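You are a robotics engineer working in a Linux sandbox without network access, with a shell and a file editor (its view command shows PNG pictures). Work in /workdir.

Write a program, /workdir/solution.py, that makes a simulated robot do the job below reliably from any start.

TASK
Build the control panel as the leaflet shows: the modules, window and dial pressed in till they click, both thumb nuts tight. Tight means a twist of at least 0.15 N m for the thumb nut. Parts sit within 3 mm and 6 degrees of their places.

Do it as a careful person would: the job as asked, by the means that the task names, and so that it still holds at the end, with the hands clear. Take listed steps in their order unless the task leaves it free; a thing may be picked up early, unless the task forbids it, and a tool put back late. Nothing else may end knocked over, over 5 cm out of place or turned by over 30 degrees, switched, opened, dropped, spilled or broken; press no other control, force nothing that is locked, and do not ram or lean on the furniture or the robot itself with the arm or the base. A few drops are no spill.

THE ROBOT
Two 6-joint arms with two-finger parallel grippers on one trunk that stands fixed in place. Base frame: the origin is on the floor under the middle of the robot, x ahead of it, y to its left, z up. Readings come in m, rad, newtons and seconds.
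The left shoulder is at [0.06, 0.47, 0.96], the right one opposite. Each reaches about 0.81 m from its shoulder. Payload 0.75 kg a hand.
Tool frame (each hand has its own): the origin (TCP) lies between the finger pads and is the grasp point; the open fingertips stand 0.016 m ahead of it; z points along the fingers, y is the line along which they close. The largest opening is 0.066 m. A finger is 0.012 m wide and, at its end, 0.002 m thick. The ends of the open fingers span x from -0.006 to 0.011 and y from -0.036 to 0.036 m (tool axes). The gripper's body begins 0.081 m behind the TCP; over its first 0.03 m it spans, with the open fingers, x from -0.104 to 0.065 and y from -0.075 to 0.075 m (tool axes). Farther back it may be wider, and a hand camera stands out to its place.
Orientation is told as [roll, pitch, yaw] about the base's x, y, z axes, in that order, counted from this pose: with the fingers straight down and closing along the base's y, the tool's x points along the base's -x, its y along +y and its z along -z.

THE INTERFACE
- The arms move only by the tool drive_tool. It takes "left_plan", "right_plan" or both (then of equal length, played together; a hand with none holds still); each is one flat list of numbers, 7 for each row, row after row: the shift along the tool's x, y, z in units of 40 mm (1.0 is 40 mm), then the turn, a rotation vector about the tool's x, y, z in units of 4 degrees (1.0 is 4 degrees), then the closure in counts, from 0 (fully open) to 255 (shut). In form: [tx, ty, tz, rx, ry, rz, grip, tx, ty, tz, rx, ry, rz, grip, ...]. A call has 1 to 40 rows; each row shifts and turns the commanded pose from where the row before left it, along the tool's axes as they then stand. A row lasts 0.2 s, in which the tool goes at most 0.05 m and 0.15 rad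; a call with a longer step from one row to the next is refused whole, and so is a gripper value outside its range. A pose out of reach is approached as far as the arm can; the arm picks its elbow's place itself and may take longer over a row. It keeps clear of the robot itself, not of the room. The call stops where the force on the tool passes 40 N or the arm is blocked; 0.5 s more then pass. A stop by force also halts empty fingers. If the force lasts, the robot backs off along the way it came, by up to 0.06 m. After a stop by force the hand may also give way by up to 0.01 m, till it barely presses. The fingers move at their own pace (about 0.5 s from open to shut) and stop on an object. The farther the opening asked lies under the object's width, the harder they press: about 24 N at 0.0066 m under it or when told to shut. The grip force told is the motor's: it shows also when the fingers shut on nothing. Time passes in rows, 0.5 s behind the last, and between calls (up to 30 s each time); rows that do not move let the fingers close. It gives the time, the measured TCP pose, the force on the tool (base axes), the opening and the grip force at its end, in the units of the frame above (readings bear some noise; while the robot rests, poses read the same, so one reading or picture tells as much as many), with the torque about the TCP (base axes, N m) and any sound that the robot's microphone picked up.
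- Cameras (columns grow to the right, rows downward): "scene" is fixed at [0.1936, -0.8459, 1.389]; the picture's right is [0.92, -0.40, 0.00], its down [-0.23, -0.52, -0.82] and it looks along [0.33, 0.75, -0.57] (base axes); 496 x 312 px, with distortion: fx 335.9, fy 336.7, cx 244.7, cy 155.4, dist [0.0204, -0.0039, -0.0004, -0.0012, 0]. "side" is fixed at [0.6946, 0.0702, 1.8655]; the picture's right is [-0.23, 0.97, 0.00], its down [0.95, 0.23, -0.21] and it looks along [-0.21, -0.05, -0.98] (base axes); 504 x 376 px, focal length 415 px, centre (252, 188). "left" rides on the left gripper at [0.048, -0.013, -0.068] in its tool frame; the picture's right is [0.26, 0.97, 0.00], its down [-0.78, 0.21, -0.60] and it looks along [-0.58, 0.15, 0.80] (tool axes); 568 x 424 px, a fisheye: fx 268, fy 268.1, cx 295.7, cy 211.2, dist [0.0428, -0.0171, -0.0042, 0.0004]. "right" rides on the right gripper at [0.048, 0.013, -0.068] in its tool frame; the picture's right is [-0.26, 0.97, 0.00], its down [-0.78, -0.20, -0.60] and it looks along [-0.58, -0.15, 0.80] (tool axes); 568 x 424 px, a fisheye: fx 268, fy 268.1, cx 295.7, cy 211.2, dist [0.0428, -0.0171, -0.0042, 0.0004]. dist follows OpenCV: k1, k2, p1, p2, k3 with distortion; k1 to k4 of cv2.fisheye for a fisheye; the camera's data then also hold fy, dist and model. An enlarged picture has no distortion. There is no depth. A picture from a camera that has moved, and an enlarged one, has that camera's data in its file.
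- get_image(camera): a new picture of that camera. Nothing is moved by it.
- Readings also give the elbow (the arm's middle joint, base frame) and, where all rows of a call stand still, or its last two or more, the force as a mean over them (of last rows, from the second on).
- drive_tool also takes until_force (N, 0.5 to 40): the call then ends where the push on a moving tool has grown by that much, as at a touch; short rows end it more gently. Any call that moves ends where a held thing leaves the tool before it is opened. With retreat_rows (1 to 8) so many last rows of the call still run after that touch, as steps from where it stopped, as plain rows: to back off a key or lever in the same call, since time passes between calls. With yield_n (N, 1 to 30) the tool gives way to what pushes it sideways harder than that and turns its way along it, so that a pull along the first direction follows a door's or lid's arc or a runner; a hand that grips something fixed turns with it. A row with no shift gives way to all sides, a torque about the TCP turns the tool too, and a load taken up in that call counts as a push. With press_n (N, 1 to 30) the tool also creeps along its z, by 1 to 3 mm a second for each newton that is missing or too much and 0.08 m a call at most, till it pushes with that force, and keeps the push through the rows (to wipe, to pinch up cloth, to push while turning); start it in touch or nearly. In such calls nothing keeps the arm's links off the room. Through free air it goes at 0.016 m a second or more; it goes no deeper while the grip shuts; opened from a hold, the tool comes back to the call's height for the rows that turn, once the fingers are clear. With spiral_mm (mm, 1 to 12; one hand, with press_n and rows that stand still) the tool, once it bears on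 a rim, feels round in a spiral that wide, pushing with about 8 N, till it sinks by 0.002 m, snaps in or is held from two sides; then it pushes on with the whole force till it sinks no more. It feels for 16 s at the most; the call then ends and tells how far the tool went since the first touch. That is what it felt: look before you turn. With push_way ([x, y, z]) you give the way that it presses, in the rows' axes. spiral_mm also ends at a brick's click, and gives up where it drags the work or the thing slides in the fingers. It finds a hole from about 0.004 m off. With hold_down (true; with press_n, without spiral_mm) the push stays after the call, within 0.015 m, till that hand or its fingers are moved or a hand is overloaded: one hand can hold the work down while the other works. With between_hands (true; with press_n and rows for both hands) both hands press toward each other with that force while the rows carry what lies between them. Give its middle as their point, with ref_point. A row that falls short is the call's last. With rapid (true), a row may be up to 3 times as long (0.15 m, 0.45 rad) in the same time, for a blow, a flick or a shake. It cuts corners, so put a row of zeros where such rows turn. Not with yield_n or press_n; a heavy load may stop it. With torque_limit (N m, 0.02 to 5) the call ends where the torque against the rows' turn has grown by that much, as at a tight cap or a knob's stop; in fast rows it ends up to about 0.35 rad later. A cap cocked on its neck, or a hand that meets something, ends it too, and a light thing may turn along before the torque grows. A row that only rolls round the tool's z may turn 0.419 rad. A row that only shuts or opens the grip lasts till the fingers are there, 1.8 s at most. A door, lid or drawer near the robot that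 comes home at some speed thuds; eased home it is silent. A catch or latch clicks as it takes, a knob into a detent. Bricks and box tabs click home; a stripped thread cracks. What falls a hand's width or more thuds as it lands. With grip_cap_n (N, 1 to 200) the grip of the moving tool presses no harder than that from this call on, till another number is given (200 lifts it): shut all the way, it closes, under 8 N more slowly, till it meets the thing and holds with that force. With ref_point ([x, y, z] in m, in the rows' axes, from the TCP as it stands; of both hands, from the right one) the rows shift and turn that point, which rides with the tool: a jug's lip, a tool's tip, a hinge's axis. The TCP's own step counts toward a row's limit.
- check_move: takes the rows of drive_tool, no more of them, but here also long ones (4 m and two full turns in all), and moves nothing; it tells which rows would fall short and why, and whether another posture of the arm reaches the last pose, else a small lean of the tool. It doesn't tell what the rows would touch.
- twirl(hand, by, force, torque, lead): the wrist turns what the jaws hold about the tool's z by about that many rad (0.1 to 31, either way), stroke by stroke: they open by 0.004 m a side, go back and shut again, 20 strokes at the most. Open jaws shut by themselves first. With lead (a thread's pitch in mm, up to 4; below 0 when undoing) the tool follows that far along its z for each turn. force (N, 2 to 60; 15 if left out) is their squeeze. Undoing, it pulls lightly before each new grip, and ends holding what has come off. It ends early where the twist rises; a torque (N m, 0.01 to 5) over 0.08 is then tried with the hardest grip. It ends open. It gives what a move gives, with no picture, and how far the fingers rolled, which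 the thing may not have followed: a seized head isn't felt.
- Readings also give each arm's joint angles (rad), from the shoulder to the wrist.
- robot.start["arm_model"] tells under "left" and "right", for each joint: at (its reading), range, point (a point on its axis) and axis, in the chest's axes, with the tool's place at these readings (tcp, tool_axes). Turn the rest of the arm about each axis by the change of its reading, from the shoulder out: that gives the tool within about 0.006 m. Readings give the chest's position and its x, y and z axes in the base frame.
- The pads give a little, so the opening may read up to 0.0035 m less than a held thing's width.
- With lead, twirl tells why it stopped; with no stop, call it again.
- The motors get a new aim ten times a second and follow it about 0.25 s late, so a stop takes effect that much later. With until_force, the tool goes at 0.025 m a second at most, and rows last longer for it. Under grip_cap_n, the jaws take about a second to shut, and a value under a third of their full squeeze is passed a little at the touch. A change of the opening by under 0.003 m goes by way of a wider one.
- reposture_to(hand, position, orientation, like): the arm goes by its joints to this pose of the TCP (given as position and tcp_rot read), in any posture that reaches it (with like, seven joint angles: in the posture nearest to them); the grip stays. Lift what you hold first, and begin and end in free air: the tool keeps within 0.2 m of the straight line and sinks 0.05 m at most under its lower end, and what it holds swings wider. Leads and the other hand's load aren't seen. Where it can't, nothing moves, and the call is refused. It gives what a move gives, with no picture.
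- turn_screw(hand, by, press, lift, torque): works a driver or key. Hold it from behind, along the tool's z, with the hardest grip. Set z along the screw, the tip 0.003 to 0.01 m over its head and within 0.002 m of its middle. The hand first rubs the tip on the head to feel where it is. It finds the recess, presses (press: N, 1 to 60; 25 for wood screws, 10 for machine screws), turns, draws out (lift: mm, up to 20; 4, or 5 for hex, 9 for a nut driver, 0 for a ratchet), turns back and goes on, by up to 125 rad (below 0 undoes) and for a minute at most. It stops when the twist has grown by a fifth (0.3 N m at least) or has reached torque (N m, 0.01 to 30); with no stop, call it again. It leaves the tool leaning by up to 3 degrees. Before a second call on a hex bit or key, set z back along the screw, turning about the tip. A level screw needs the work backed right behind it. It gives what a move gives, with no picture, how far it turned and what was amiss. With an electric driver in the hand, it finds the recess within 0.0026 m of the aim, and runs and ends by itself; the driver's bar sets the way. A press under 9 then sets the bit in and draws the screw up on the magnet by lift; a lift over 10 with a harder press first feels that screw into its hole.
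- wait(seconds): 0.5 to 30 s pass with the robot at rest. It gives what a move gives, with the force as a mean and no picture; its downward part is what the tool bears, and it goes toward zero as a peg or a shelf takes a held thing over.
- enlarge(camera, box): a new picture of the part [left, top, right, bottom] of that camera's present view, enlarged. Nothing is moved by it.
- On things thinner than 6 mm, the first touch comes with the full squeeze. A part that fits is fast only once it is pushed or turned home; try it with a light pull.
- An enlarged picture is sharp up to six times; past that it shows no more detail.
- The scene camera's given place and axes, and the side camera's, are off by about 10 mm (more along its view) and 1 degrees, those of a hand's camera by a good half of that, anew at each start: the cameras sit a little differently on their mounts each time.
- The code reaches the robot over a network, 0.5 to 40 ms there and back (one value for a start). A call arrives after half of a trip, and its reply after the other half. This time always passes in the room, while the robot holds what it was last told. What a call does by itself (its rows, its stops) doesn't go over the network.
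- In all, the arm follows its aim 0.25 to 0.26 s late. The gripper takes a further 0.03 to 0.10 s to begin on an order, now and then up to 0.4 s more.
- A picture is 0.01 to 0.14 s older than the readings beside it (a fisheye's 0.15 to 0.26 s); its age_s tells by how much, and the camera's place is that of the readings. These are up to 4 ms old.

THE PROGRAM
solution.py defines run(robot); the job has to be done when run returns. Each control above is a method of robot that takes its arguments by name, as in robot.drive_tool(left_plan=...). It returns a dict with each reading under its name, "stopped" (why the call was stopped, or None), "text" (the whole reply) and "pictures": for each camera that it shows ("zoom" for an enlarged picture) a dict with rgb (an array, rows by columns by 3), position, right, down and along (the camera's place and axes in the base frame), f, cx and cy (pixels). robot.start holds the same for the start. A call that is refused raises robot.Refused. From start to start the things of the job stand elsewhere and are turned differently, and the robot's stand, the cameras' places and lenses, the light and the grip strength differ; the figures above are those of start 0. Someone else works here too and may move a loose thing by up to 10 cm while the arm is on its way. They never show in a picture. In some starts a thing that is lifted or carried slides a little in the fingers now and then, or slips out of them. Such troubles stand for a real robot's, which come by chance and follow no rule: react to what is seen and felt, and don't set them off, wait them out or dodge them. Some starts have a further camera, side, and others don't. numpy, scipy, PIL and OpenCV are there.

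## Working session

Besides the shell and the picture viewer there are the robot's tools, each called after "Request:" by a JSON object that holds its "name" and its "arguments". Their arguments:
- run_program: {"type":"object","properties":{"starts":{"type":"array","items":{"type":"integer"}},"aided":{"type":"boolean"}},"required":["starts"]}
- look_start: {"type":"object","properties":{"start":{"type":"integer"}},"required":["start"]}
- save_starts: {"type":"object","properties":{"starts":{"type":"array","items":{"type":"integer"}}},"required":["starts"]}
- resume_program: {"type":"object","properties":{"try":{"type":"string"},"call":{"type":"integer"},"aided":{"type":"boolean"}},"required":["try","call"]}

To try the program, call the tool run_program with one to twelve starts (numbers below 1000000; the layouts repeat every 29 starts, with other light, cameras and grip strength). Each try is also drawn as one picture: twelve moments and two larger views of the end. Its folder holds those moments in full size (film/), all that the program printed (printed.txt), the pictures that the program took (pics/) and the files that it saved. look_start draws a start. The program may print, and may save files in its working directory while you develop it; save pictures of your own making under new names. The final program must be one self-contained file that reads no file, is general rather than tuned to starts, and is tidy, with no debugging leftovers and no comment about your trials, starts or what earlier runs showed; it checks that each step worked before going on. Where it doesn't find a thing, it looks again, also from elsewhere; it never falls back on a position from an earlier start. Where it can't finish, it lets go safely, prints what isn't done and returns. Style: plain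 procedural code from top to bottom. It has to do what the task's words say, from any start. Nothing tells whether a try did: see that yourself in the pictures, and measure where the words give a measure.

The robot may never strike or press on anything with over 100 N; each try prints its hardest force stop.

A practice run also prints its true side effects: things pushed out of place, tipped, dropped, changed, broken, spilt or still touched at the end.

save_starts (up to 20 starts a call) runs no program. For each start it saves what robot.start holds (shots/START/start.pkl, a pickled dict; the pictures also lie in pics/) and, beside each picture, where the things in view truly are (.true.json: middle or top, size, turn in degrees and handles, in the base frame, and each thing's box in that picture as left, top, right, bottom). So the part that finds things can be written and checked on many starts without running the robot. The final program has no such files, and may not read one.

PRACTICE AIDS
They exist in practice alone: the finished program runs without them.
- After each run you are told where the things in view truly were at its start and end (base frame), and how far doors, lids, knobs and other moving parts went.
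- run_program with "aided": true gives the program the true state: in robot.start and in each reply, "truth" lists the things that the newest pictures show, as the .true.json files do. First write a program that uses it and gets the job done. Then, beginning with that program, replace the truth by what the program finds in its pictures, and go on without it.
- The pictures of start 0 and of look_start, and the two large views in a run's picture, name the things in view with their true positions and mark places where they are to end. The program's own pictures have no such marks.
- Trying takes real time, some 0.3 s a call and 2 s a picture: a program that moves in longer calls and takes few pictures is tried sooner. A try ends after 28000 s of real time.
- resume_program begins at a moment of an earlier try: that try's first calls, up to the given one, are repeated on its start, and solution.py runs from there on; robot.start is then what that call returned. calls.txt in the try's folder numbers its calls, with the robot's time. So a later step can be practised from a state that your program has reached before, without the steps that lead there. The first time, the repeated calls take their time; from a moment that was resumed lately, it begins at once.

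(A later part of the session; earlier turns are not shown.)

```bash
cd /workdir; wc -l src/*; cat n.sh; ls runs
```

```text
   65 src/00_head.py
  134 src/10_shapes.py
  130 src/20_parts.py
  166 src/30_vision.py
  156 src/35_finding.py
  152 src/40_arms.py
  203 src/45_planning.py
  189 src/50_looking.py
  301 src/60_knowing.py
  304 src/70_handling.py
  113 src/80_job.py
 1913 total
#!/bin/sh
# n.sh RUN START FROM TO [grep-pattern]
f=$(printf "/workdir/runs/%03d_start%d/notes.txt" $1 $2)
awk -v a=$3 -v b=$4 '$1>=a && $1<=b' $f | grep -E "${5:-.}" | sed 's/  */ /g; s/\[ /[/g; s/ \]/]/g; s/\. / /g; s/\.\]/]/g' | cut -c1-${W:-170}
003_start0
004_start0
005_start0
005_start1
005_start2
005_start3
006_start16
006_start20
006_start21
007_start0
008_start0
008_start10
008_start7
009_start0
010_start0
011_start0
012_start0
013_start0
014_start0
014_start3
015_start1
015_start10
015_start12
015_start16
015_start2
015_start20
015_start21
015_start25
015_start27
015_start4
015_start7
015_start9
016_start3
017_start3
018_start13
018_start3
018_start6
019_start28
019_start3
020_start13
020_start3
020_start6
```

```bash
cd /workdir; cat src/40_arms.py src/70_handling.py
```

```text
# ---------------------------------------------------------------- the arms

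JOINTS = [0, 1, 3, 4, 5, 6]
TOOL_DOWN = np.diag([-1.0, 1.0, -1.0])
TOOL_LENGTH = 0.2
ARM_LENGTH = 0.606
HAND_RADIUS = 0.135
FULL_GAP = 0.066
STIFFNESS = np.array([70, 220, 200, 50, 60, 20])
# How far a joint's command leads the joint after it has turned backward, and forward.
LAG = np.array([[-4, -22, -9, -4, -6, -6], [4, 4, 11, 4, 4, 6]]) * 1e-3


def chain(arm, angles):
    """The tool's pose at these joint angles, and its derivative by them."""
    pose, axes, points = np.eye(4), [], []
    for axis, point, angle in zip(arm["axes"], arm["points"], angles - arm["at"]):
        axes.append(pose[:3, :3] @ axis)
        points.append(carry(pose, point))
        rotation = turn(axis * angle)
        pose = pose @ frame(rotation, point - rotation @ point)
    pose = pose @ arm["tool"]
    return pose, np.hstack([np.cross(axes, pose[:3, 3] - points), axes]).T


def solve(arm, pose, angles):
    """The joint angles near the given ones that bring the tool to the pose."""
    for _ in range(8):
        reached, slope = chain(arm, angles)
        step = np.linalg.solve(slope.T @ slope + 1e-6 * np.eye(6), slope.T @ difference(pose, reached))
        angles = angles + step / max(1, np.abs(step).max() / 0.4)
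        if np.abs(step).max() < 2e-3:
            break
    return angles


def take_readings(arm, reply):
    name = arm["name"]
    rotation = Rotation.from_euler("xyz", reply[name + "_tcp_rot"]).as_matrix() @ TOOL_DOWN
    arm["read"] = frame(rotation, reply[name + "_position"])
    arm["angles"] = solve(arm, arm["read"], np.array(reply[name + "_joint angles"])[JOINTS])
    arm["gap"] = reply[name + "_finger_gap"]
    arm["sounds"] += re.findall("snap|pop", str(reply.get("heard")))


def make_arm(robot, name):
    model = robot.start["arm_model"][name]
    chest = frame(np.transpose(robot.start["chest axes"]), robot.start["chest position"])
    arm = {"robot": robot, "name": name, "grip": 0, "lag": np.zeros(6), "in step": False, "sounds": [],
           "errors": np.zeros(12), "white": np.full(3, 4.8), "rack": frame(None, 9 * X),
           "at": np.array(model["at"])[JOINTS], "points": carry(chest, np.array(model["point"])[JOINTS]),
           "axes": unit(np.array(model["axis"])[JOINTS] @ chest[:3, :3].T),
           "tool": chest @ frame(turn(turn_vector(np.transpose(model["tool_axes"]))), model["tcp"])}
    arm["shoulder"] = arm["points"][1]
    take_readings(arm, robot.start)
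    arm["lens"] = robot.start["pictures"][name]
    arm["mount"] = inverse(arm["read"]) @ picture_pose(arm["lens"])
    return arm


def tool_pose(arm):
    """Where the tool truly is, allowing for the joints' zero errors."""
    return chain(arm, arm["angles"] + arm["errors"][:6])[0]


def drive(arm, aims, rest=0):
    """Commands the joint angles in aims one row each, then rests for so many rows."""
    last, plan = chain(arm, arm["angles"] + arm["lag"])[0], []
    for angles in aims:
        pose = chain(arm, angles)[0]
        step = inverse(last) @ pose
        shift, vector = step[:3, 3], turn_vector(step[:3, :3])
        count = int(max(np.linalg.norm(shift) / 0.049, np.linalg.norm(vector) / 0.148)) + 1
        for k in range(count):
            plan += [*(turn(-vector * k / count) @ shift / count / 0.04), *(vector / count / (4 * DEG)), arm["grip"]]
        last = pose
    plan += [0, 0, 0, 0, 0, 0, arm["grip"]] * rest
    aim = aims[-1] if len(aims) else arm["angles"] + arm["lag"]
    for first in range(0, len(plan), 280):
        rows = [float(number) for number in plan[first:first + 280]]
        reply = arm["robot"].drive_tool(**{arm["name"] + "_plan": rows})
        take_readings(arm, reply)
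        arm["lag"] = aim - arm["angles"]
        if reply["stopped"]:
            arm["lag"] = np.zeros(6)
            raise RuntimeError(reply["stopped"])
        if "out of reach" in reply["text"]:
            arm["lag"], arm["in step"] = np.clip(arm["lag"], *LAG), False
            raise RuntimeError(f"the {arm['name']} arm falls short")
    return reply


def lean_and_twist(arm, pose):
    """The tool's lean from the upright, and its roll from having the camera toward the shoulder."""
    axis = np.cross(-Z, pose[:3, 2])
    lean = unit(axis) * np.arctan2(np.linalg.norm(axis), -pose[2, 2])
    side = turn(-lean) @ pose[:3, 0]
    inward = arm["shoulder"] - carry(pose, -TOOL_LENGTH * Z)
    return lean, np.arctan2(inward[0] * side[1] - inward[1] * side[0], inward[:2] @ side[:2])


def posed(arm, place, lean, twist):
    leaning = turn(lean)
    inward = arm["shoulder"] - place - TOOL_LENGTH * leaning[:, 2]
    return frame(leaning @ turn(Z * (np.arctan2(-inward[1], -inward[0]) + twist)) @ TOOL_DOWN, place)


def from_rack(arm, tools, shifts=0.0):
    """The level way from the rack beside the bench to the body of the hand."""
    body = carry(inverse(arm["rack"]), tools[..., :3, 3] - 0.11 * tools[..., :3, 2] + shifts)
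    return np.minimum(body[..., :2], -1e-6) @ arm["rack"][:3, :2].T


def between(arm, start, end, pace=1.0):
    """The poses of a straight move, one for each row, bent where it would overstretch the arm or near the rack."""
    ends = [np.hstack([pose[:3, 3], *lean_and_twist(arm, pose)]) for pose in (start, end)]
    change = ends[1] - ends[0]
    angle = max(np.linalg.norm(change[3:]), np.linalg.norm(difference(end, start)[3:]))
    count = int(max(np.linalg.norm(change[:3]) / 0.04, angle / 0.13) / pace) + 1
    for state in np.linspace(*ends, count + 1)[1:]:
        pose = posed(arm, state[:3], state[3:6], state[6])
        away = from_rack(arm, pose)
        pose = shifted(pose, unit(away) * max(0, HAND_RADIUS - np.linalg.norm(away)))
        wrist = carry(pose, -TOOL_LENGTH * Z) - arm["shoulder"]
        yield shifted(pose, unit(wrist) * min(0, ARM_LENGTH - 0.007 - np.linalg.norm(wrist)))


def move(arm, *poses, pace=1.0, rest=0):
    """Takes the tool along straight lines through the poses, each joint's command leading it by its lag."""
    angles, lag, aims = arm["angles"] + arm["errors"][:6], arm["lag"], []
    for start, end in zip((tool_pose(arm), *poses), poses):
        for pose in between(arm, start, end, pace):
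            before, angles = angles, solve(arm, pose, angles)
            lag = np.clip(lag + 2 * (angles - before), *LAG)
            aims.append(angles - arm["errors"][:6] + lag)
    drive(arm, aims, rest)


def push(arm, targets, lag, rest=0):
    """Leads the tool through (pose, force) pairs, using the joints' softness to press with each force."""
    angles, aims = arm["angles"] + arm["errors"][:6], []
    for pose, force in targets:
        angles = solve(arm, pose, angles)
        aims.append(angles - arm["errors"][:6] + lag + force @ chain(arm, angles)[1][:3] / STIFFNESS)
    return drive(arm, aims, rest)


def set_gap(arm, gap):
    """Sets the opening that the next rows ask for."""
    arm["grip"] = float(np.clip(255 * (1 - gap / FULL_GAP), 0, 255))


# ---------------------------------------------------------------- picking up and putting down

def approach(arm, pose, tolerance, *lead_in):
    """Comes to the pose by way of the offsets in lead_in, anew with a corrected aim till within tolerance mm of it."""
    correction = np.zeros(6)
    for attempt in range(5):
        aim = nudged(pose, correction)
        move(arm, *[shifted(aim, offset * MM) for offset in lead_in], aim, rest=1)
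        miss = difference(pose, tool_pose(arm))
        note("  approach", attempt, miss[:3] / MM, np.round(arm["lag"] * 1e3))
        if np.linalg.norm(miss[:3] * [1, 1, 0.7]) < (tolerance + 0.15 * attempt) * MM:
            break
        if miss[2] + correction[2] < -9 * MM:
            raise RuntimeError("something is in the way")
        correction += miss * (0.8, 0.5)[attempt > 0]


def relax(arm, force=0.0, rest=0):
    """Leaves the tool where it is, with no push but a downward one of that force."""
    return push(arm, [(tool_pose(arm), -force * Z)], LAG.mean(0), rest)


def lift(arm, height):
    """Raises the tool straight up, first taking up the joints' lag."""
    pose = tool_pose(arm)
    push(arm, [(pose, 3 * Z)], LAG.mean(0))
    move(arm, shifted(pose, 0.3 * height * Z), shifted(pose, height * Z), pace=0.4)


def grasp(bench, thing, choice):
    """Closes the fingers on the thing, after a last look at it from just above."""
    arm = choice["arm"]
    set_gap(arm, choice["gap"])
    travel(bench, arm, shifted(thing["pose"] @ choice["reach"], 0.035 * Z))
    if thing["seat"] is not None:
        seen = sight_panel(bench, look(arm, carry(thing["pose"] @ choice["reach"], PAD), 0.12))
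    else:
        target = carry(thing["pose"] @ choice["reach"], PAD) if is_large(thing) else middle_of(thing)
        view, others = look(arm, target, min(thing["model"]["radius"], 0.1) + 0.02), neighbours(bench, thing, thing["pose"])
        score, pose = recognise(view, thing, [shifted(thing["pose"], z * MM * Z) for z in (0, -3, 3)], 9, others)
        note(" hover", score, difference(pose, thing["pose"]) / U)
        show(view, thing["model"], pose, others, score)
        seen = score > 0.5
        thing["pose"] = pose if seen else thing["pose"]
    if not seen:
        raise RuntimeError(f"the {thing['name']} isn't where it was")
    approach(arm, thing["pose"] @ choice["reach"], 2.2, 20 * Z, 8 * Z)
    set_gap(arm, 0)
    drive(arm, [], 3)
    note(" gap", arm["gap"] / MM, choice["width"] / MM)
    if not choice["width"] - 4 * MM < arm["gap"] < choice["width"] + 6 * MM:
        release(bench, arm, choice["gap"])
        raise RuntimeError(f"the fingers missed the {thing['name']}")


def release(bench, arm, gap):
    """Opens the fingers where they are, and lifts them clear."""
    hold, bench["hold"] = bench["hold"], None
    relax(arm, 3)
    if hold:
        hold["thing"]["pose"] = tool_pose(arm) @ inverse(hold["grip"])
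    set_gap(arm, gap)
    drive(arm, [], 3)
    lift(arm, 0.035)


def check_hold(bench):
    """Measures how the thing lies in the fingers."""
    hold = bench["hold"]
    arm, thing = hold["arm"], hold["thing"]
    if arm["gap"] < hold["width"] - 4 * MM:
        raise RuntimeError(f"the {thing['name']} has slipped out of the fingers")
    pad = carry(tool_pose(arm), PAD)
    target = pad if is_large(thing) else carry(tool_pose(arm) @ inverse(hold["grip"]), thing["model"]["middle"])
    view = look(arm, target, min(thing["model"]["radius"], 0.1) + 0.012)
    tool = tool_pose(arm)
    for pitches, cants in (((0, -4, 4), (0, -4, 4)), (np.arange(-45, 46, 5), np.arange(-30, 31, 5))):
        turns = [turn(np.array([cant, pitch, 0]) * DEG) for pitch in pitches for cant in cants]
        guesses = [tool @ frame(rotation, PAD - rotation @ PAD) @ inverse(hold["grip"]) for rotation in turns]
        score, pose = recognise(view, thing, guesses, 7)
        note(" hold", score, difference(inverse(tool) @ pose, inverse(hold["grip"])) / U)
        if score > 0.7:
            break
    show(view, thing["model"], pose, (), score)
    if score < 0.45:
        raise RuntimeError(f"the {thing['name']} can't be made out between the fingers")
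    thing["pose"], hold["grip"] = pose, inverse(pose) @ tool


def set_down(bench, pose):
    """Puts the held thing down at about that pose."""
    hold = bench["hold"]
    arm = hold["arm"]
    move(arm, shifted(pose @ hold["grip"], 8 * MM * Z), shifted(pose @ hold["grip"], 3 * MM * Z), pace=0.4)
    tool = tool_pose(arm)
    drop = (pose @ hold["grip"])[2, 3] - tool[2, 3]
    push(arm, [(shifted(tool, (drop - depth * MM) * Z), -force * Z) for depth, force in ((-1, 0), (1, 0), (2.5, 2))], arm["lag"])
    note(" set down", difference(tool_pose(arm), pose @ hold["grip"]) / U)
    release(bench, arm, opening(hold["width"], 7))


def let_go(bench):
    """Ends a try that went wrong: puts down what is held, and lifts the hands clear."""
    hold = bench["hold"]
    if hold:
        arm, thing = hold["arm"], hold["thing"]
        thing["pose"] = tool_pose(arm) @ inverse(hold["grip"])
        try:
            relax(arm, rest=2)
            if arm["gap"] > 3 * MM:
                pose = best_stopover(bench, hold, hold["stops"])[1]
                travel(bench, arm, shifted(pose @ hold["grip"], 0.02 * Z))
                set_down(bench, pose)
            else:
                middle = middle_of(thing)
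                thing["pose"] = resting(thing["model"], thing["pose"][:3, :3], middle, height_map(bench, [thing])[cells(middle)])
        except RuntimeError:
            release(bench, arm, opening(hold["width"], 5))
        bench["hold"] = None
    for arm in bench["arms"]:
        if tool_pose(arm)[2, 3] < bench["station"][2, 3] + 0.06:
            lift(arm, 0.04)


# ---------------------------------------------------------------- fitting parts to their seats

# How far above its seat a part first meets the socket or the peg that it goes into or over, in mm.
ENTRY = {"circuit board": 22, "selector switch": 4.7, "display": 4.7, "buzzer": 3.9, "coding plug": 4.7, "relay": 4.7,
         "grey button": 9.9, "green button": 9.9, "red button": 9.9, "light ring": 24, "fascia": 15, "thumb nut": 12,
         "dial": 12, "window": 4.5}
# For the parts that go over pegs: the radius of the peg, and the height of the hole's mouth in the part.
PEGS = {"circuit board": (6, 0), "light ring": (3, 0), "fascia": (3, 10), "thumb nut": (3, 0), "dial": (3, 0)}
CLICKING = ("selector switch", "display", "buzzer", "coding plug", "relay", "window", "dial")


def height_over(hold, goal):
    """How far the held thing is above the goal, in mm."""
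    return ((tool_pose(hold["arm"]) @ inverse(hold["grip"]))[2, 3] - goal[2, 3]) / MM


def entry_pose(thing, goal, way, tipping, ahead, height):
    """The part's pose so many mm along its way and over the seat's rim, tipped so that the rims dip into each other."""
    (_, _, *half), _ = thing["model"]["solids"][0]["section"]
    if thing["name"] in PEGS:
        radius, mouth = PEGS[thing["name"]]
        pivot, slope = np.r_[-radius * way, mouth] * MM, -0.12 * way
    else:
        pivot, slope = np.r_[way * half, 0], way * MM / half
    rotation = turn(tipping * np.array([-slope[1], slope[0], 0]))
    return goal @ frame(rotation, pivot - rotation @ pivot + np.r_[ahead * way, ENTRY[thing["name"]] + height] * MM)


def entry_way(hold, goal, zones):
    """The direction in which to slide the part in: clear of obstacles, and one in which the arm is stiff."""
    arm, thing = hold["arm"], hold["thing"]
    inward = unit((arm["shoulder"] - goal[:3, 3]) @ goal[:3, :2])
    if thing["folds"]:
        ways = np.array([[x * (not is_large(thing)), y] for x in (-1, 1) for y in (-1, 1)])
    else:
        ways = [turn(Z * angle * DEG)[:2, :2] @ inward for angle in range(0, 360, 30)]

    def cost(way):
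        tools = np.array([entry_pose(thing, goal, way, 1, ahead, 0) for ahead in (-9, 2)]) @ hold["grip"]
        along = unit(way) @ inward
        return strain(arm, tools).max() + crowding(zones, tools[1], hold["width"]) - 1.5 * along ** 2 - 0.3 * along

    return min(ways, key=cost)


def slide_in(bench, goal):
    """Draws the tipped part along till the rims catch, rights it and lowers it. Tells whether it has gone in."""
    hold = bench["hold"]
    arm, thing = hold["arm"], hold["thing"]
    depth = ENTRY[thing["name"]]
    way = entry_way(hold, goal, danger_zones(height_map(bench, [thing])))
    forward = unit(goal[:3, :2] @ way)
    back = -2.0 if PEGS.get(thing["name"], (9, 0))[0] < 4 else -3.0
    dip = -1.5 if thing["name"] in PEGS else -2.5
    start = entry_pose(thing, goal, way, 1, back - 2, 1.5) @ hold["grip"]
    approach(arm, start, 0.6 + 0.3 * abs(back), 5 * Z - 12 * forward, 1.2 * Z - 4.5 * forward)
    lag = arm["lag"]
    # Tipping, way and height in mm, and the pushes down and forward in N.
    stages = [(1, back - 1, 0, 0, 0), (1, back, dip + 1, 0, 0), (1, back / 2, dip, 0, 0.3), (1, 0, dip, 0, 0.6),
              (1, 1, dip, 0, 0.9), (1, 2, dip, 0, 1.2), (1, 2.5, dip, 0, 1.2),
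              (0.7, 2, dip, 1, 1.2), (0.4, 1.5, -2.5, 2, 1), (0.15, 1, -3, 2, 0.7), (0, 1, -4, 2, 0.3),
              (-0.15, 0.5, -4, 3, 0), (0, 0.5, -4, 3, 0)]
    for part in (stages[:2], stages[2:7], stages[7:]):
        reply = push(arm, [(entry_pose(thing, goal, way, *place) @ hold["grip"], along * forward - down * Z)
                           for *place, down, along in part], lag if part[0][0] == 1 else LAG.mean(0))
        note(" slid", forward[:2], difference(tool_pose(arm) @ inverse(hold["grip"]), entry_pose(thing, goal, way, part[-1][0], 0, 0))[:3] / MM, reply[arm["name"] + "_ft_force"][2])
    for _ in range(2):
        start, left = tool_pose(arm), min(height_over(hold, goal), 2 if height_over(hold, goal) > depth - 2.5 else 99)
        if left > 0.5 and thing["name"] != "thumb nut":
            reply = push(arm, [(shifted(start, -drop * MM * Z), -7 * Z) for drop in np.linspace(0, left, 2 + int(left / 4))], LAG.mean(0), 1)
            note(" down", difference(tool_pose(arm) @ inverse(hold["grip"]), goal) / U, reply[arm["name"] + "_ft_force"][2])
    return height_over(hold, goal) < depth - 2


def clicks_missing(bench):
    return bench["clicks due"] - bench["sounds"].count("snap") + bench["sounds"].count("pop")


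def press_down(bench, arm):
    """Presses ever harder till all the clicks that are due have been heard."""
    tool = tool_pose(arm)
    for force in (10, 15, 20, 25):
        if clicks_missing(bench) > 0:
            push(arm, [(tool, -(force - 3) * Z), (tool, -force * Z)], LAG.mean(0), 1)
            note("  press", force, difference(tool_pose(arm), tool)[:3] / MM)


def tighten(arm):
    """Runs the held nut down its stud till it is tight. Tells whether it is."""
    for _ in range(6):
        reply = arm["robot"].twirl(hand=arm["name"], by=31, force=15, torque=0.25, lead=1)
        take_readings(arm, reply)
        arm["lag"] = np.zeros(6)
        note(" twirl", tool_pose(arm)[:3, 3] / MM, arm["gap"] / MM)
        if reply["stopped"]:
            return True
    return False


def goals_of(bench, thing, seat):
    """The poses in which the thing sits right on the seat."""
    goal = bench["things"][0]["pose"] @ seat
    turns = thing["alike"][:1 if thing["name"] == "dial" else None]
    return np.array([reoriented(thing["model"], goal, (goal @ other)[:3, :3]) for other in turns])


def hover_over(thing, goal, grip):
    return shifted(goal @ grip, (ENTRY[thing["name"]] + (30 if thing["name"] == "circuit board" else 20)) * MM * Z)


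def put_in_seat(bench, seat, which):
    """Brings the held part into its seat, and presses or turns it home."""
    hold = bench["hold"]
    arm, thing = hold["arm"], hold["thing"]
    name = thing["name"]
    for attempt in range(1 if is_large(thing) else 3):
        over = hover_over(thing, goals_of(bench, thing, seat)[which], hold["grip"])
        if attempt:
            lift(arm, 0.015)
            move(arm, over, rest=2)
        else:
            travel(bench, arm, over)
        check_hold(bench)
        if not is_large(thing) and not sight_panel(bench, look(arm, goals_of(bench, thing, seat)[0][:3, 3], 0.13)):
            raise RuntimeError("the panel isn't where it was")
        goal = goals_of(bench, thing, seat)[which]
        if goal[2, 2] < 0:
            which, upright = which - 1, goals_of(bench, thing, seat)[which - 1]
            goal, hold["grip"] = upright, inverse(upright) @ goal @ hold["grip"]
        if slide_in(bench, goal) or name == 'thumb nut':
            break
        truth(arm, name)
    else:
        raise RuntimeError(f"the {name} doesn't go into its seat")
    if name in CLICKING:
        press_down(bench, arm)
    if name == "thumb nut":
        thing["fast"] = tighten(arm)
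    release(bench, arm, opening(hold["width"], 3))
    truth(arm, name)


def is_on_panel(bench, thing):
    return (np.abs(carry(inverse(bench["things"][0]["pose"]), middle_of(thing))[:2]) < [0.17, 0.07]).all()


def carry_toward_seat(bench, thing, seat):
    """Takes the part into its seat, or to the next stopover on the way."""
    thing["origin"], thing["fast"] = thing["pose"], False
    choice, stops = plan_route(bench, thing, goals_of(bench, thing, seat))
    if choice["cost"] >= HOPELESS:
        raise RuntimeError(f"there is no way to grip the {thing['name']}")
    arm, reach = choice["arm"], thing["pose"] @ choice["reach"]
    note(" plan", arm["name"], choice["cost"], "lean", np.arccos(min(1, -reach[2, 2])) / DEG, "width", choice["width"] / MM, "stretch", stretch(arm, reach) / MM)
    goal = goals_of(bench, thing, seat)[0]
    if is_large(thing) and strain(arm, goal @ choice["grip"]) < 15 and not is_on_panel(bench, thing):
        set_gap(arm, choice["width"])
        travel(bench, arm, hover_over(thing, goal, choice["grip"]))
        if not sight_panel(bench, look(arm, goal[:3, 3], 0.2)):
            raise RuntimeError("the panel isn't where it was")
    stale = is_large(thing) and is_on_panel(bench, thing)
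    thing["failed"].append(reach[:3, :3])
    grasp(bench, thing, choice)
    hold = bench["hold"] = dict(choice, thing=thing, stops=stops)
    lift(arm, 0.03)
    drive(arm, [], 1)
    check_hold(bench)
    zones = danger_zones(height_map(bench, [thing]))
    (cost,), (which,) = seating_costs(arm, thing, goals_of(bench, thing, seat), hold["grip"][None], [hold["width"]], zones)
    detour, pose = best_stopover(bench, hold, stops)
    note(" seat cost", cost, "detour", detour)
    if cost < detour + 1.5 and not stale:
        put_in_seat(bench, seat, which)
    else:
        travel(bench, arm, shifted(pose @ hold["grip"], 0.02 * Z))
        check_hold(bench)
        set_down(bench, pose)
    thing["failed"].pop()
```

```bash
cd /workdir; cat src/80_job.py src/60_knowing.py
```

```text
# ---------------------------------------------------------------- the job

def handiest_place(bench, seats, leeway):
    """Where the panel can be slid to so that the seats lie best in reach, and how much better that is."""
    housing = bench["things"][0]
    pose, station = housing["pose"], bench["station"]
    heights = height_map(bench, [thing for thing in bench["things"] if thing["seat"] is not None])
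    room = cv2.distanceTransform((np.abs(heights - station[2, 3]) < MM).astype(np.uint8), cv2.DIST_L2, 3) * CELL
    border = carry(pose, rim(HOUSING["solids"][0]["section"], 4 * MM)[0])
    x, y = np.mgrid[-0.25:0.251:0.005, -0.06:0.031:0.005].reshape(2, -1)
    shifts = np.vstack([np.zeros(3), np.c_[x, y, 0 * x] @ station[:3, :3].T])
    spots = carry(pose, np.array(seats) * MM) + shifts[:, None]
    spans = np.min([np.linalg.norm((spots - arm["shoulder"])[..., :2], axis=2) for arm in bench["arms"]], 0)
    costs = ((np.maximum(spans - 0.565, 0) / leeway) ** 2).mean(1) + np.linalg.norm(shifts, axis=1) / 0.2
    needed = min(room[cells(border)].min() - MM, 8 * MM)
    for i in np.argsort(costs):
        if room[cells(border + np.linspace(0, shifts[i], 30)[:, None])].min() >= needed:
            return shifted(pose, shifts[i]), costs[0] - costs[i]


def slide_panel(bench, target):
    """Grips a bare stud and slides the panel toward the target pose."""
    housing = bench["things"][0]
    grips = grips_of(housing)[0]
    zones = danger_zones(height_map(bench, [housing]))
    way = np.linalg.norm((target @ grips - housing["pose"] @ grips)[:, :2, 3], axis=1)
    onward = np.array([strain(arm, target @ grips) for arm in bench["arms"]]) + (way.max() - way) / 0.003
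    choice = best_grip(bench, housing, onward, zones)
    arm = choice["arm"]
    note(" slide panel", arm["name"], choice["cost"], difference(target, housing["pose"]) / U)
    grasp(bench, housing, choice)
    step = difference(target, housing["pose"]) * [1, 1, 0, 0, 0, 1]
    grip = inverse(housing["pose"]) @ tool_pose(arm)
    try:
        move(arm, nudged(housing["pose"], step) @ grip, pace=0.15)
        place_panel(bench, nudged(housing["pose"], step))
    finally:
        release(bench, arm, choice["gap"])
    find_panel(bench)
    note(" slid panel", difference(target, housing["pose"]) / U)


def bring_into_reach(bench, seats, leeway):
    for _ in range(4):
        target, gain = handiest_place(bench, seats, leeway)
        if gain < 0.15:
            break
        slide_panel(bench, target)


def is_seated(bench, thing, seat):
    misses = [difference(thing["pose"], goal) for goal in goals_of(bench, thing, seat)]
    miss = min(misses, key=lambda m: np.linalg.norm(m[3:]))
    if not thing["folds"] and thing["name"] != "dial":
        miss[5] = 0
    note(" seated?", miss / U)
    if is_large(thing):
        ends = carry(inverse(bench["things"][0]["pose"] @ seat) @ thing["pose"], np.c_[POST_SPOTS, [0, 0]] * MM)
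        return np.linalg.norm(miss[:2]) < 0.025 and abs(miss[5]) < 10 * DEG and np.abs(ends[:, 2]).max() < 5 * MM
    return np.linalg.norm(miss[:3]) < 3.5 * MM and np.linalg.norm(miss[3:]) < 5 * DEG


def fit_part(bench, number):
    """Does one step of the leaflet, looking and trying again till it is done."""
    name, place = STEPS[number]
    seat = frame(None, np.array(place) * MM)
    spot = carry(bench["things"][0]["pose"], seat[:3, 3])
    loose = [thing for thing in things_named(bench, name) if thing["seat"] is None]
    thing = min(loose, key=lambda t: 9 if t["pose"] is None else np.linalg.norm(middle_of(t) - spot))
    bench["clicks due"] += name in CLICKING
    for attempt in range(5):
        try:
            note("STEP", number, name, attempt, "call", calls(bench))
            if name == "thumb nut":
                bring_into_reach(bench, [place], 0.015)
            elif number == 1:
                bring_into_reach(bench, [place for _, place in STEPS], 0.07)
            find(bench, thing)
            if np.linalg.norm(difference(thing["pose"], bench["things"][0]["pose"] @ seat)[:3]) < 0.03:
                arm = nearest_arm(bench, middle_of(thing))
                if not is_large(thing) and not sight_panel(bench, look(arm, middle_of(thing), 0.14)):
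                    find_panel(bench)
                if is_seated(bench, thing, seat):
                    thing["seat"] = seat
                    place_panel(bench, panel_top(bench)["pose"] @ inverse(panel_top(bench)["seat"]))
                    note("DONE", name, thing.get("fast"), clicks_missing(bench))
                    bench["clicks due"] -= clicks_missing(bench)
                    return
            carry_toward_seat(bench, thing, seat)
        except RuntimeError as trouble:
            note("TROUBLE", str(trouble)[:150])
            let_go(bench)
            if "panel" in str(trouble):
                find_panel(bench)
    raise LookupError(f"the {name} doesn't get into its seat")


def run(robot):
    robot = Log(robot)
    bench = take_stock(robot)
    find_front(bench)
    bench["begun"] = True
    for number in range(len(STEPS)):
        try:
            fit_part(bench, number)
        except LookupError as trouble:
            note("GIVE UP", trouble)
            if number == 0 or robot.last["time"] > 1300:
                break
    for arm in bench["arms"]:
        park(arm)


# ---------------------------------------------------------------- keeping track of the things

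def new_thing(name, pose=None):
    return dict(KINDS[name], name=name, pose=pose, seat=None, failed=[])


def things_named(bench, name):
    return [thing for thing in bench["things"] if thing["name"] == name]


def middle_of(thing):
    return carry(thing["pose"], thing["model"]["middle"])


def is_large(thing):
    return thing["model"]["radius"] > 0.1


def neighbours(bench, thing, pose):
    """The things that may hide some of the thing at that pose."""
    return [(other["model"], other["pose"]) for other in bench["things"]
            if other is not thing and other["pose"] is not None
            and np.linalg.norm(other["pose"][:3, 3] - pose[:3, 3]) < thing["model"]["radius"] + other["model"]["radius"] + 0.04]


def nearest_arm(bench, point):
    return min(bench["arms"], key=lambda arm: np.linalg.norm(point - arm["shoulder"])
               + 0.3 * np.linalg.norm(point - tool_pose(arm)[:3, 3]))


def travel(bench, arm, pose):
    """Takes the tool and its load over all obstacles to the pose, or as near above it as there is room."""
    for other in bench["arms"]:
        if other is not arm:
            park(other)
    hold, start = bench["hold"], tool_pose(arm)
    points = np.vstack([hand_points(gap) for gap in (arm["gap"], FULL_GAP * (1 - arm["grip"] / 255))])
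    if hold:
        points = np.vstack([points, carry(inverse(hold["grip"]), hold["thing"]["model"]["skin"])])
    heights = widened(height_map(bench, [hold["thing"]] if hold else []), 15)

    def least_height(tool):
        spots = carry(tool, points)
        return tool[2, 3] + (heights[cells(spots)] - spots[:, 2]).max()

    top = max(least_height(tool) for tool in between(arm, start, pose, 0.4)) + 0.018
    over = [shifted(tool, max(top - tool[2, 3], 0) * Z) for tool in (start, pose)]
    move(arm, *over, pose, rest=2)
    if hold:
        hold["thing"]["pose"] = tool_pose(arm) @ inverse(hold["grip"])


def look_at(bench, arm, target, distance, margin, twist=0.0, lean=-5.0):
    """Takes an open hand's camera to about that distance from the target, and looks."""
    heights = widened(height_map(bench), 15)
    for distance in distance + np.arange(0, 0.1, 0.01):
        pose = viewpoint(arm, target, distance, twist, lean, slant=17)
        points = carry(pose, hand_points(FULL_GAP))
        if (points[:, 2] > heights[cells(points)] + 0.012).all():
            break
    set_gap(arm, FULL_GAP)
    travel(bench, arm, pose)
    return look(arm, target, margin)


def survey(bench, shift=0.0, twist=0.0):
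    """Pictures of the whole bench from above."""
    targets = [carry(bench["station"], np.array([x + shift, y, 0]))
               for x in np.arange(-0.45, 0.5, 0.18) for y in (-0.13, 0.04)]
    views = []
    for arm in bench["arms"][::-1]:
        for target in sorted((t for t in targets if t[1] * arm["shoulder"][1] > 0), key=lambda t: abs(t[1])):
            x, y, _ = target - arm["shoulder"]
            views.append(look_at(bench, arm, target, 0.29, 0.16, twist - np.arctan2(y, x) / DEG))
    return views


def is_taken(bench, thing, pose):
    """Whether something else is known to be where the thing is guessed to be."""
    middle = carry(pose, thing["model"]["middle"])
    x, y, _ = carry(inverse(bench["station"]), middle)
    if y < -0.27 or bench["fixtures"][cells(middle)] > bench["station"][2, 3] + 0.012:
        return True
    if any(np.hypot(*(body["section"][0][:2] - [x, y])) < 4 * MM for body in STATION["solids"]):
        return True
    if any(name == thing["name"] and np.linalg.norm((spot - middle)[:2]) < 0.01 for name, spot in bench["mistakes"]):
        return True
    return not is_large(thing) and any(
        (np.abs(carry(inverse(other["pose"]), middle) - other["model"]["middle"]) < other["model"]["size"] / 2
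         + 0.02 * np.abs(other["pose"][2, :3])).all()
        for other in bench["things"] if other["pose"] is not None and not (bench["begun"] and is_large(other)))


def search(bench, views, things):
    """Gives the things the most convincing poses that the views show for them."""
    options = []
    for name in dict.fromkeys(thing["name"] for thing in things):
        alike, guesses = [thing for thing in things if thing["name"] == name], []
        thing = alike[0]
        for score, pose in scan([views] if is_large(thing) else [[view] for view in views], thing, bench["station"]):
            known = any(np.linalg.norm(difference(pose, other)[:3]) < 8 * MM for _, other in guesses)
            if len(guesses) < len(alike) + 7 and not known and not is_taken(bench, thing, pose):
                guesses.append((score, pose))
        for score, guess in guesses[:1 if is_large(thing) else None]:
            support, pose = (1, guess) if is_large(thing) else identify(views, thing, guess, neighbours(bench, thing, guess))
            if score + support > 1.3:
                options.append((score + support + 0.4 * (thing["model"]["radius"] > 0.02), alike, pose))
    for score, alike, pose in sorted(options, key=lambda option: -option[0]):
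        thing = next((thing for thing in alike if thing["pose"] is None), None)
        if thing and not is_taken(bench, thing, pose):
            thing["pose"] = pose
            note(" search", thing["name"], score, middle_of(thing) / MM)


def take_stock(robot):
    """Calibrates the arms, and finds the station and the things on it."""
    arms = [make_arm(robot, name) for name in ("right", "left")]
    board = calibrate_arms(arms)
    station = frame(turn(-Z * np.pi / 2), board[:3, 3] + [0.137, 0, -0.009])
    bench = {"arms": arms, "station": station, "hold": None, "mistakes": [], "sounds": [], "clicks due": 0, "begun": False,
             "fixtures": np.full(MAP_SPOTS.shape[:2], station[2, 3], np.float32),
             "things": [new_thing("housing"), new_thing("circuit board", board)] + [new_thing(s[0]) for s in STEPS[1:]]}
    for arm in arms:
        arm["rack"], arm["sounds"] = station @ RACK_CORNER, bench["sounds"]
    views = survey(bench)
    station = bench["station"] = scan([views], KINDS["station"], station, np.arange(-110, -70, 0.5) * DEG)[0][1]
    bench["fixtures"] = ground(station, MAP_SPOTS).astype(np.float32)
    stamp(bench["fixtures"], STATION, station)
    stamp(bench["fixtures"], LEAFLET, station @ LEAFLET_STAND)
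    x, y = np.mgrid[-0.44:0.44:0.01, -0.21:0.1:0.01].reshape(2, -1)
    mat = carry(station, np.c_[x, y, 0 * x][np.abs(x) > 0.16])
    for arm in arms:
        arm["rack"] = station @ RACK_CORNER
        seen = [(view, pixels_of(view, mat)) for view in views if view["white"] is arm["white"]]
        colours = np.log(np.vstack([sample(v["smooth"], p[None])[0, in_sight(v, p)] for v, p in seen]) + 6)
        arm["white"][:] = np.median(colours - colours[:, 1:2], 0) + np.percentile(colours[:, 1], 70)
        note("arm", arm["errors"][:6] / DEG, arm["errors"][6:] / U, np.exp(arm["white"]))
    for large in (True, False):
        search(bench, views, [t for t in bench["things"] if t["pose"] is None and is_large(t) == large])
    return bench


def close_guesses(thing, pose, thorough):
    """The poses to try for a thing that lies about where the pose is."""
    model = thing["model"]
    if is_large(thing):
        tilts = (0, -3, 3, -6, 6, -10, 10)[:7 if thorough else 3]
        return [nudged(pose, np.r_[rise * MM * Z, pose[:3, :3] @ [2 * a, b, yaw] * DEG])
                for rise in (0, 7, -7) for a in tilts for b in tilts for yaw in (0, -1.5, 1.5)]
    spot, foot = carry(pose, model["middle"]), carry(pose, model["skin"])[:, 2].min()
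    return [pose] + [resting(model, rotation, spot, foot) for rotation in orientations(thing, 15 if thorough else 90)]


def tidied(thing, pose):
    """Of the poses that look alike, one with its top up, and if it is round, with its y level."""
    if thing["reversible"] and pose[2, 2] < 0:
        pose = reoriented(thing["model"], pose, pose[:3, :3] @ turn(np.pi * X))
    if not thing["folds"]:
        pose = pose @ frame(turn(Z * np.arctan2(pose[2, 1], pose[2, 0])))
    return pose


def with_mark(view, pose):
    """The dial's pose turned so that its y points to the red mark."""
    yaws = np.arange(0, 360) * DEG
    spots = np.array([8.5, 11, 14, 17, 19.5])[:, None, None] * np.c_[-np.sin(yaws), np.cos(yaws), 0 * yaws] + 18.7 * Z
    red, green, blue = np.log(sample(view["smooth"], pixels_of(view, carry(pose, spots * MM))) + 20).mean(0).T
    redness = ndimage.gaussian_filter1d(red - green, 4, mode="wrap")
    return pose @ frame(turn(Z * yaws[redness.argmax()])) if np.ptp(redness) > 0.04 else pose


def with_dot(view, pose):
    """The buzzer's pose with its top at the end that has the light dot, or None if neither end shows."""
    facing = unit(view["pose"][:3, 3] - pose[:3, 3]) @ pose[:3, 2]
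    ends = [pose, reoriented(BUZZER, pose, pose[:3, :3] @ turn(np.pi * X))][::1 if facing > 0 else -1]
    ring = rim((np.array([0, 0, 1, 1]), True), 0.4)[0]
    spots = (np.array([0.6, 3.6])[:, None, None] * ring + 15 * Z) * MM
    dot, face = np.median(np.log(sample(view["smooth"], pixels_of(view, carry(ends[0], spots))).mean(2) + 6), axis=1)
    note(" dot", facing, dot - face)
    return ends[int(dot - face < 0.15)] if abs(facing) > 0.3 else None


def grounded(bench, view, thing, pose):
    """The pose slid along the line of sight so that the thing neither floats nor sinks into the bench."""
    skin = carry(pose, thing["model"]["skin"])
    floating = (skin[:, 2] - widened(height_map(bench, [thing]), 6)[cells(skin)]).min() - 3 * MM
    sunk = ground(bench["station"], skin + 0.01 * unit(skin - pose[:3, 3])).min() - skin[:, 2].min() - 4 * MM
    sight = view["pose"][:3, 3] - pose[:3, 3]
    return shifted(pose, sight / sight[2] * (max(sunk, 0) - max(floating, 0)))


def examine(bench, thing):
    """Looks closely at where the thing should be, if need be from several sides. Tells whether it is there."""
    arm, pose, radius, earlier = nearest_arm(bench, middle_of(thing)), thing["pose"], thing["model"]["radius"], []
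    for twist, lean in ((0, 0), (70, 12), (-70, 12), (0, 22)):
        view = look_at(bench, arm, carry(pose, thing["model"]["middle"]), 0.14 + 0.7 * radius, radius + 0.022, twist, lean)
        others = neighbours(bench, thing, pose)
        score, found = recognise(view, thing, close_guesses(thing, pose, False), 12, others)
        if score < 0.75:
            score, found = max((score, found), recognise(view, thing, close_guesses(thing, pose, True), 12, others),
                               key=lambda r: r[0] + 0.06 * (r[1] is found))
        found = with_dot(view, found) if thing["name"] == "buzzer" else found
        if found is None:
            continue
        found = tidied(thing, found if is_large(thing) else grounded(bench, view, thing, found))
        note(" examine", thing["name"], arm["name"], score, (carry(found, thing["model"]["middle"]) - middle_of(thing)) / MM,
             "tilt", np.arccos(found[2, 2]) / DEG, "foot", (carry(found, thing["model"]["skin"])[:, 2].min() - bench["station"][2, 3]) / MM)
        show(view, thing["model"], found, others, score)
        agreed = any(np.linalg.norm(found[:3, 3] - other[:3, 3]) < 5 * MM and found[:3, 2] @ other[:3, 2] > 0.98 for other in earlier)
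        if score > 0.72 and found[2, 2] > 0.98 or score > 0.55 and agreed:
            thing["pose"] = with_mark(view, found) if thing["name"] == "dial" else found
            return True
        if score > 0.55:
            earlier += [reoriented(thing["model"], found, (found @ other)[:3, :3]) for other in thing["alike"][:2]]
            pose = found
    return False


def find(bench, thing):
    """Makes sure of the thing's pose: looks where it was, then round there, then over the whole bench."""
    last = None if thing["pose"] is None else middle_of(thing)
    if last is not None and examine(bench, thing):
        return
    for attempt in range(last is None, 3):
        if attempt:
            views = survey(bench, 0.09 * attempt - 0.135, 60 * attempt - 90)
        else:
            last[2] = bench["station"][2, 3]
            views = [look_at(bench, nearest_arm(bench, last), last, 0.27, 0.16, twist) for twist in (-45, 45)]
        bench["mistakes"] = []
        for _ in range(2):
            thing["pose"] = None
            search(bench, views, [thing])
            if thing["pose"] is None:
                break
            if examine(bench, thing):
                return
            bench["mistakes"].append((thing["name"], middle_of(thing)))
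    thing["pose"] = None
    raise LookupError(f"the {thing['name']} isn't found")


def place_panel(bench, pose):
    """Moves the housing and all that is fitted to it."""
    for thing in bench["things"]:
        if thing["seat"] is not None:
            thing["pose"] = pose @ thing["seat"]


def panel_top(bench):
    """The uppermost large part of the panel."""
    return [thing for thing in bench["things"] if thing["seat"] is not None and is_large(thing)][-1]


def sight_panel(bench, view):
    """Brings the panel's pose up to date from a view. Tells whether the view shows it."""
    top = panel_top(bench)
    others = neighbours(bench, top, top["pose"])
    for shift, angle in ((7, 1.5), (24, 9)):
        found = seek(view, top["model"], top["pose"], shift, angle, others)
        note(" panel", found["share"], difference(found["pose"], top["pose"]) / U)
        doubt = np.linalg.inv(found["information"] + np.linalg.inv(spread(10, 1)))
        if found["share"] > 0.6 and np.trace(doubt[:3, :3]) < (1.5 * MM) ** 2 and found["pose"][2, 2] > 0.998:
            place_panel(bench, found["pose"] @ inverse(top["seat"]))
            show(view, top["model"], found["pose"], others, found["share"])
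            return True
    show(view, top["model"], found["pose"], others, found["share"])
    return False


def find_panel(bench):
    """Looks at the panel from above, and seeks it if it has been moved. Gives the view."""
    top = panel_top(bench)
    for twist in (0, 60, -60):
        view = look_at(bench, nearest_arm(bench, middle_of(top)), middle_of(top), 0.26, 0.2, twist)
        if sight_panel(bench, view):
            return view
        yaws = yaw_of(top["pose"]) + np.arange(-45, 45, 1.5) * DEG
        for score, pose in scan([[view]], top, shifted(bench["station"], top["seat"][2, 3] * Z), yaws)[:1]:
            if score > 0.6:
                place_panel(bench, pose @ inverse(top["seat"]))
    raise LookupError("the housing isn't found")


def find_front(bench):
    """Turns the housing's frame so that its front is the long wall with the light label."""
    housing = bench["things"][0]
    find(bench, housing)
    if housing["pose"][0, 1] < 0:
        housing["pose"] = housing["pose"] @ frame(turn(np.pi * Z))
    x, z = np.mgrid[-60:61:2, 6:15:2] * MM
    wall = carry(housing["pose"], np.dstack([x, 0 * x - 51 * MM, z]))
    view = look_at(bench, nearest_arm(bench, wall[30, 2]), wall[30, 2], 0.2, 0.08, lean=25)
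    light = np.log(sample(view["smooth"], pixels_of(view, wall)).mean(2) + 6)
    contrast = np.median(light[np.abs(x) < 0.024]) - np.median(light[np.abs(x) > 0.032])
    note(" label", contrast)
    housing["seat"] = np.eye(4)
    if contrast < 0.2:
        housing["pose"] = housing["pose"] @ frame(turn(np.pi * Z))
```

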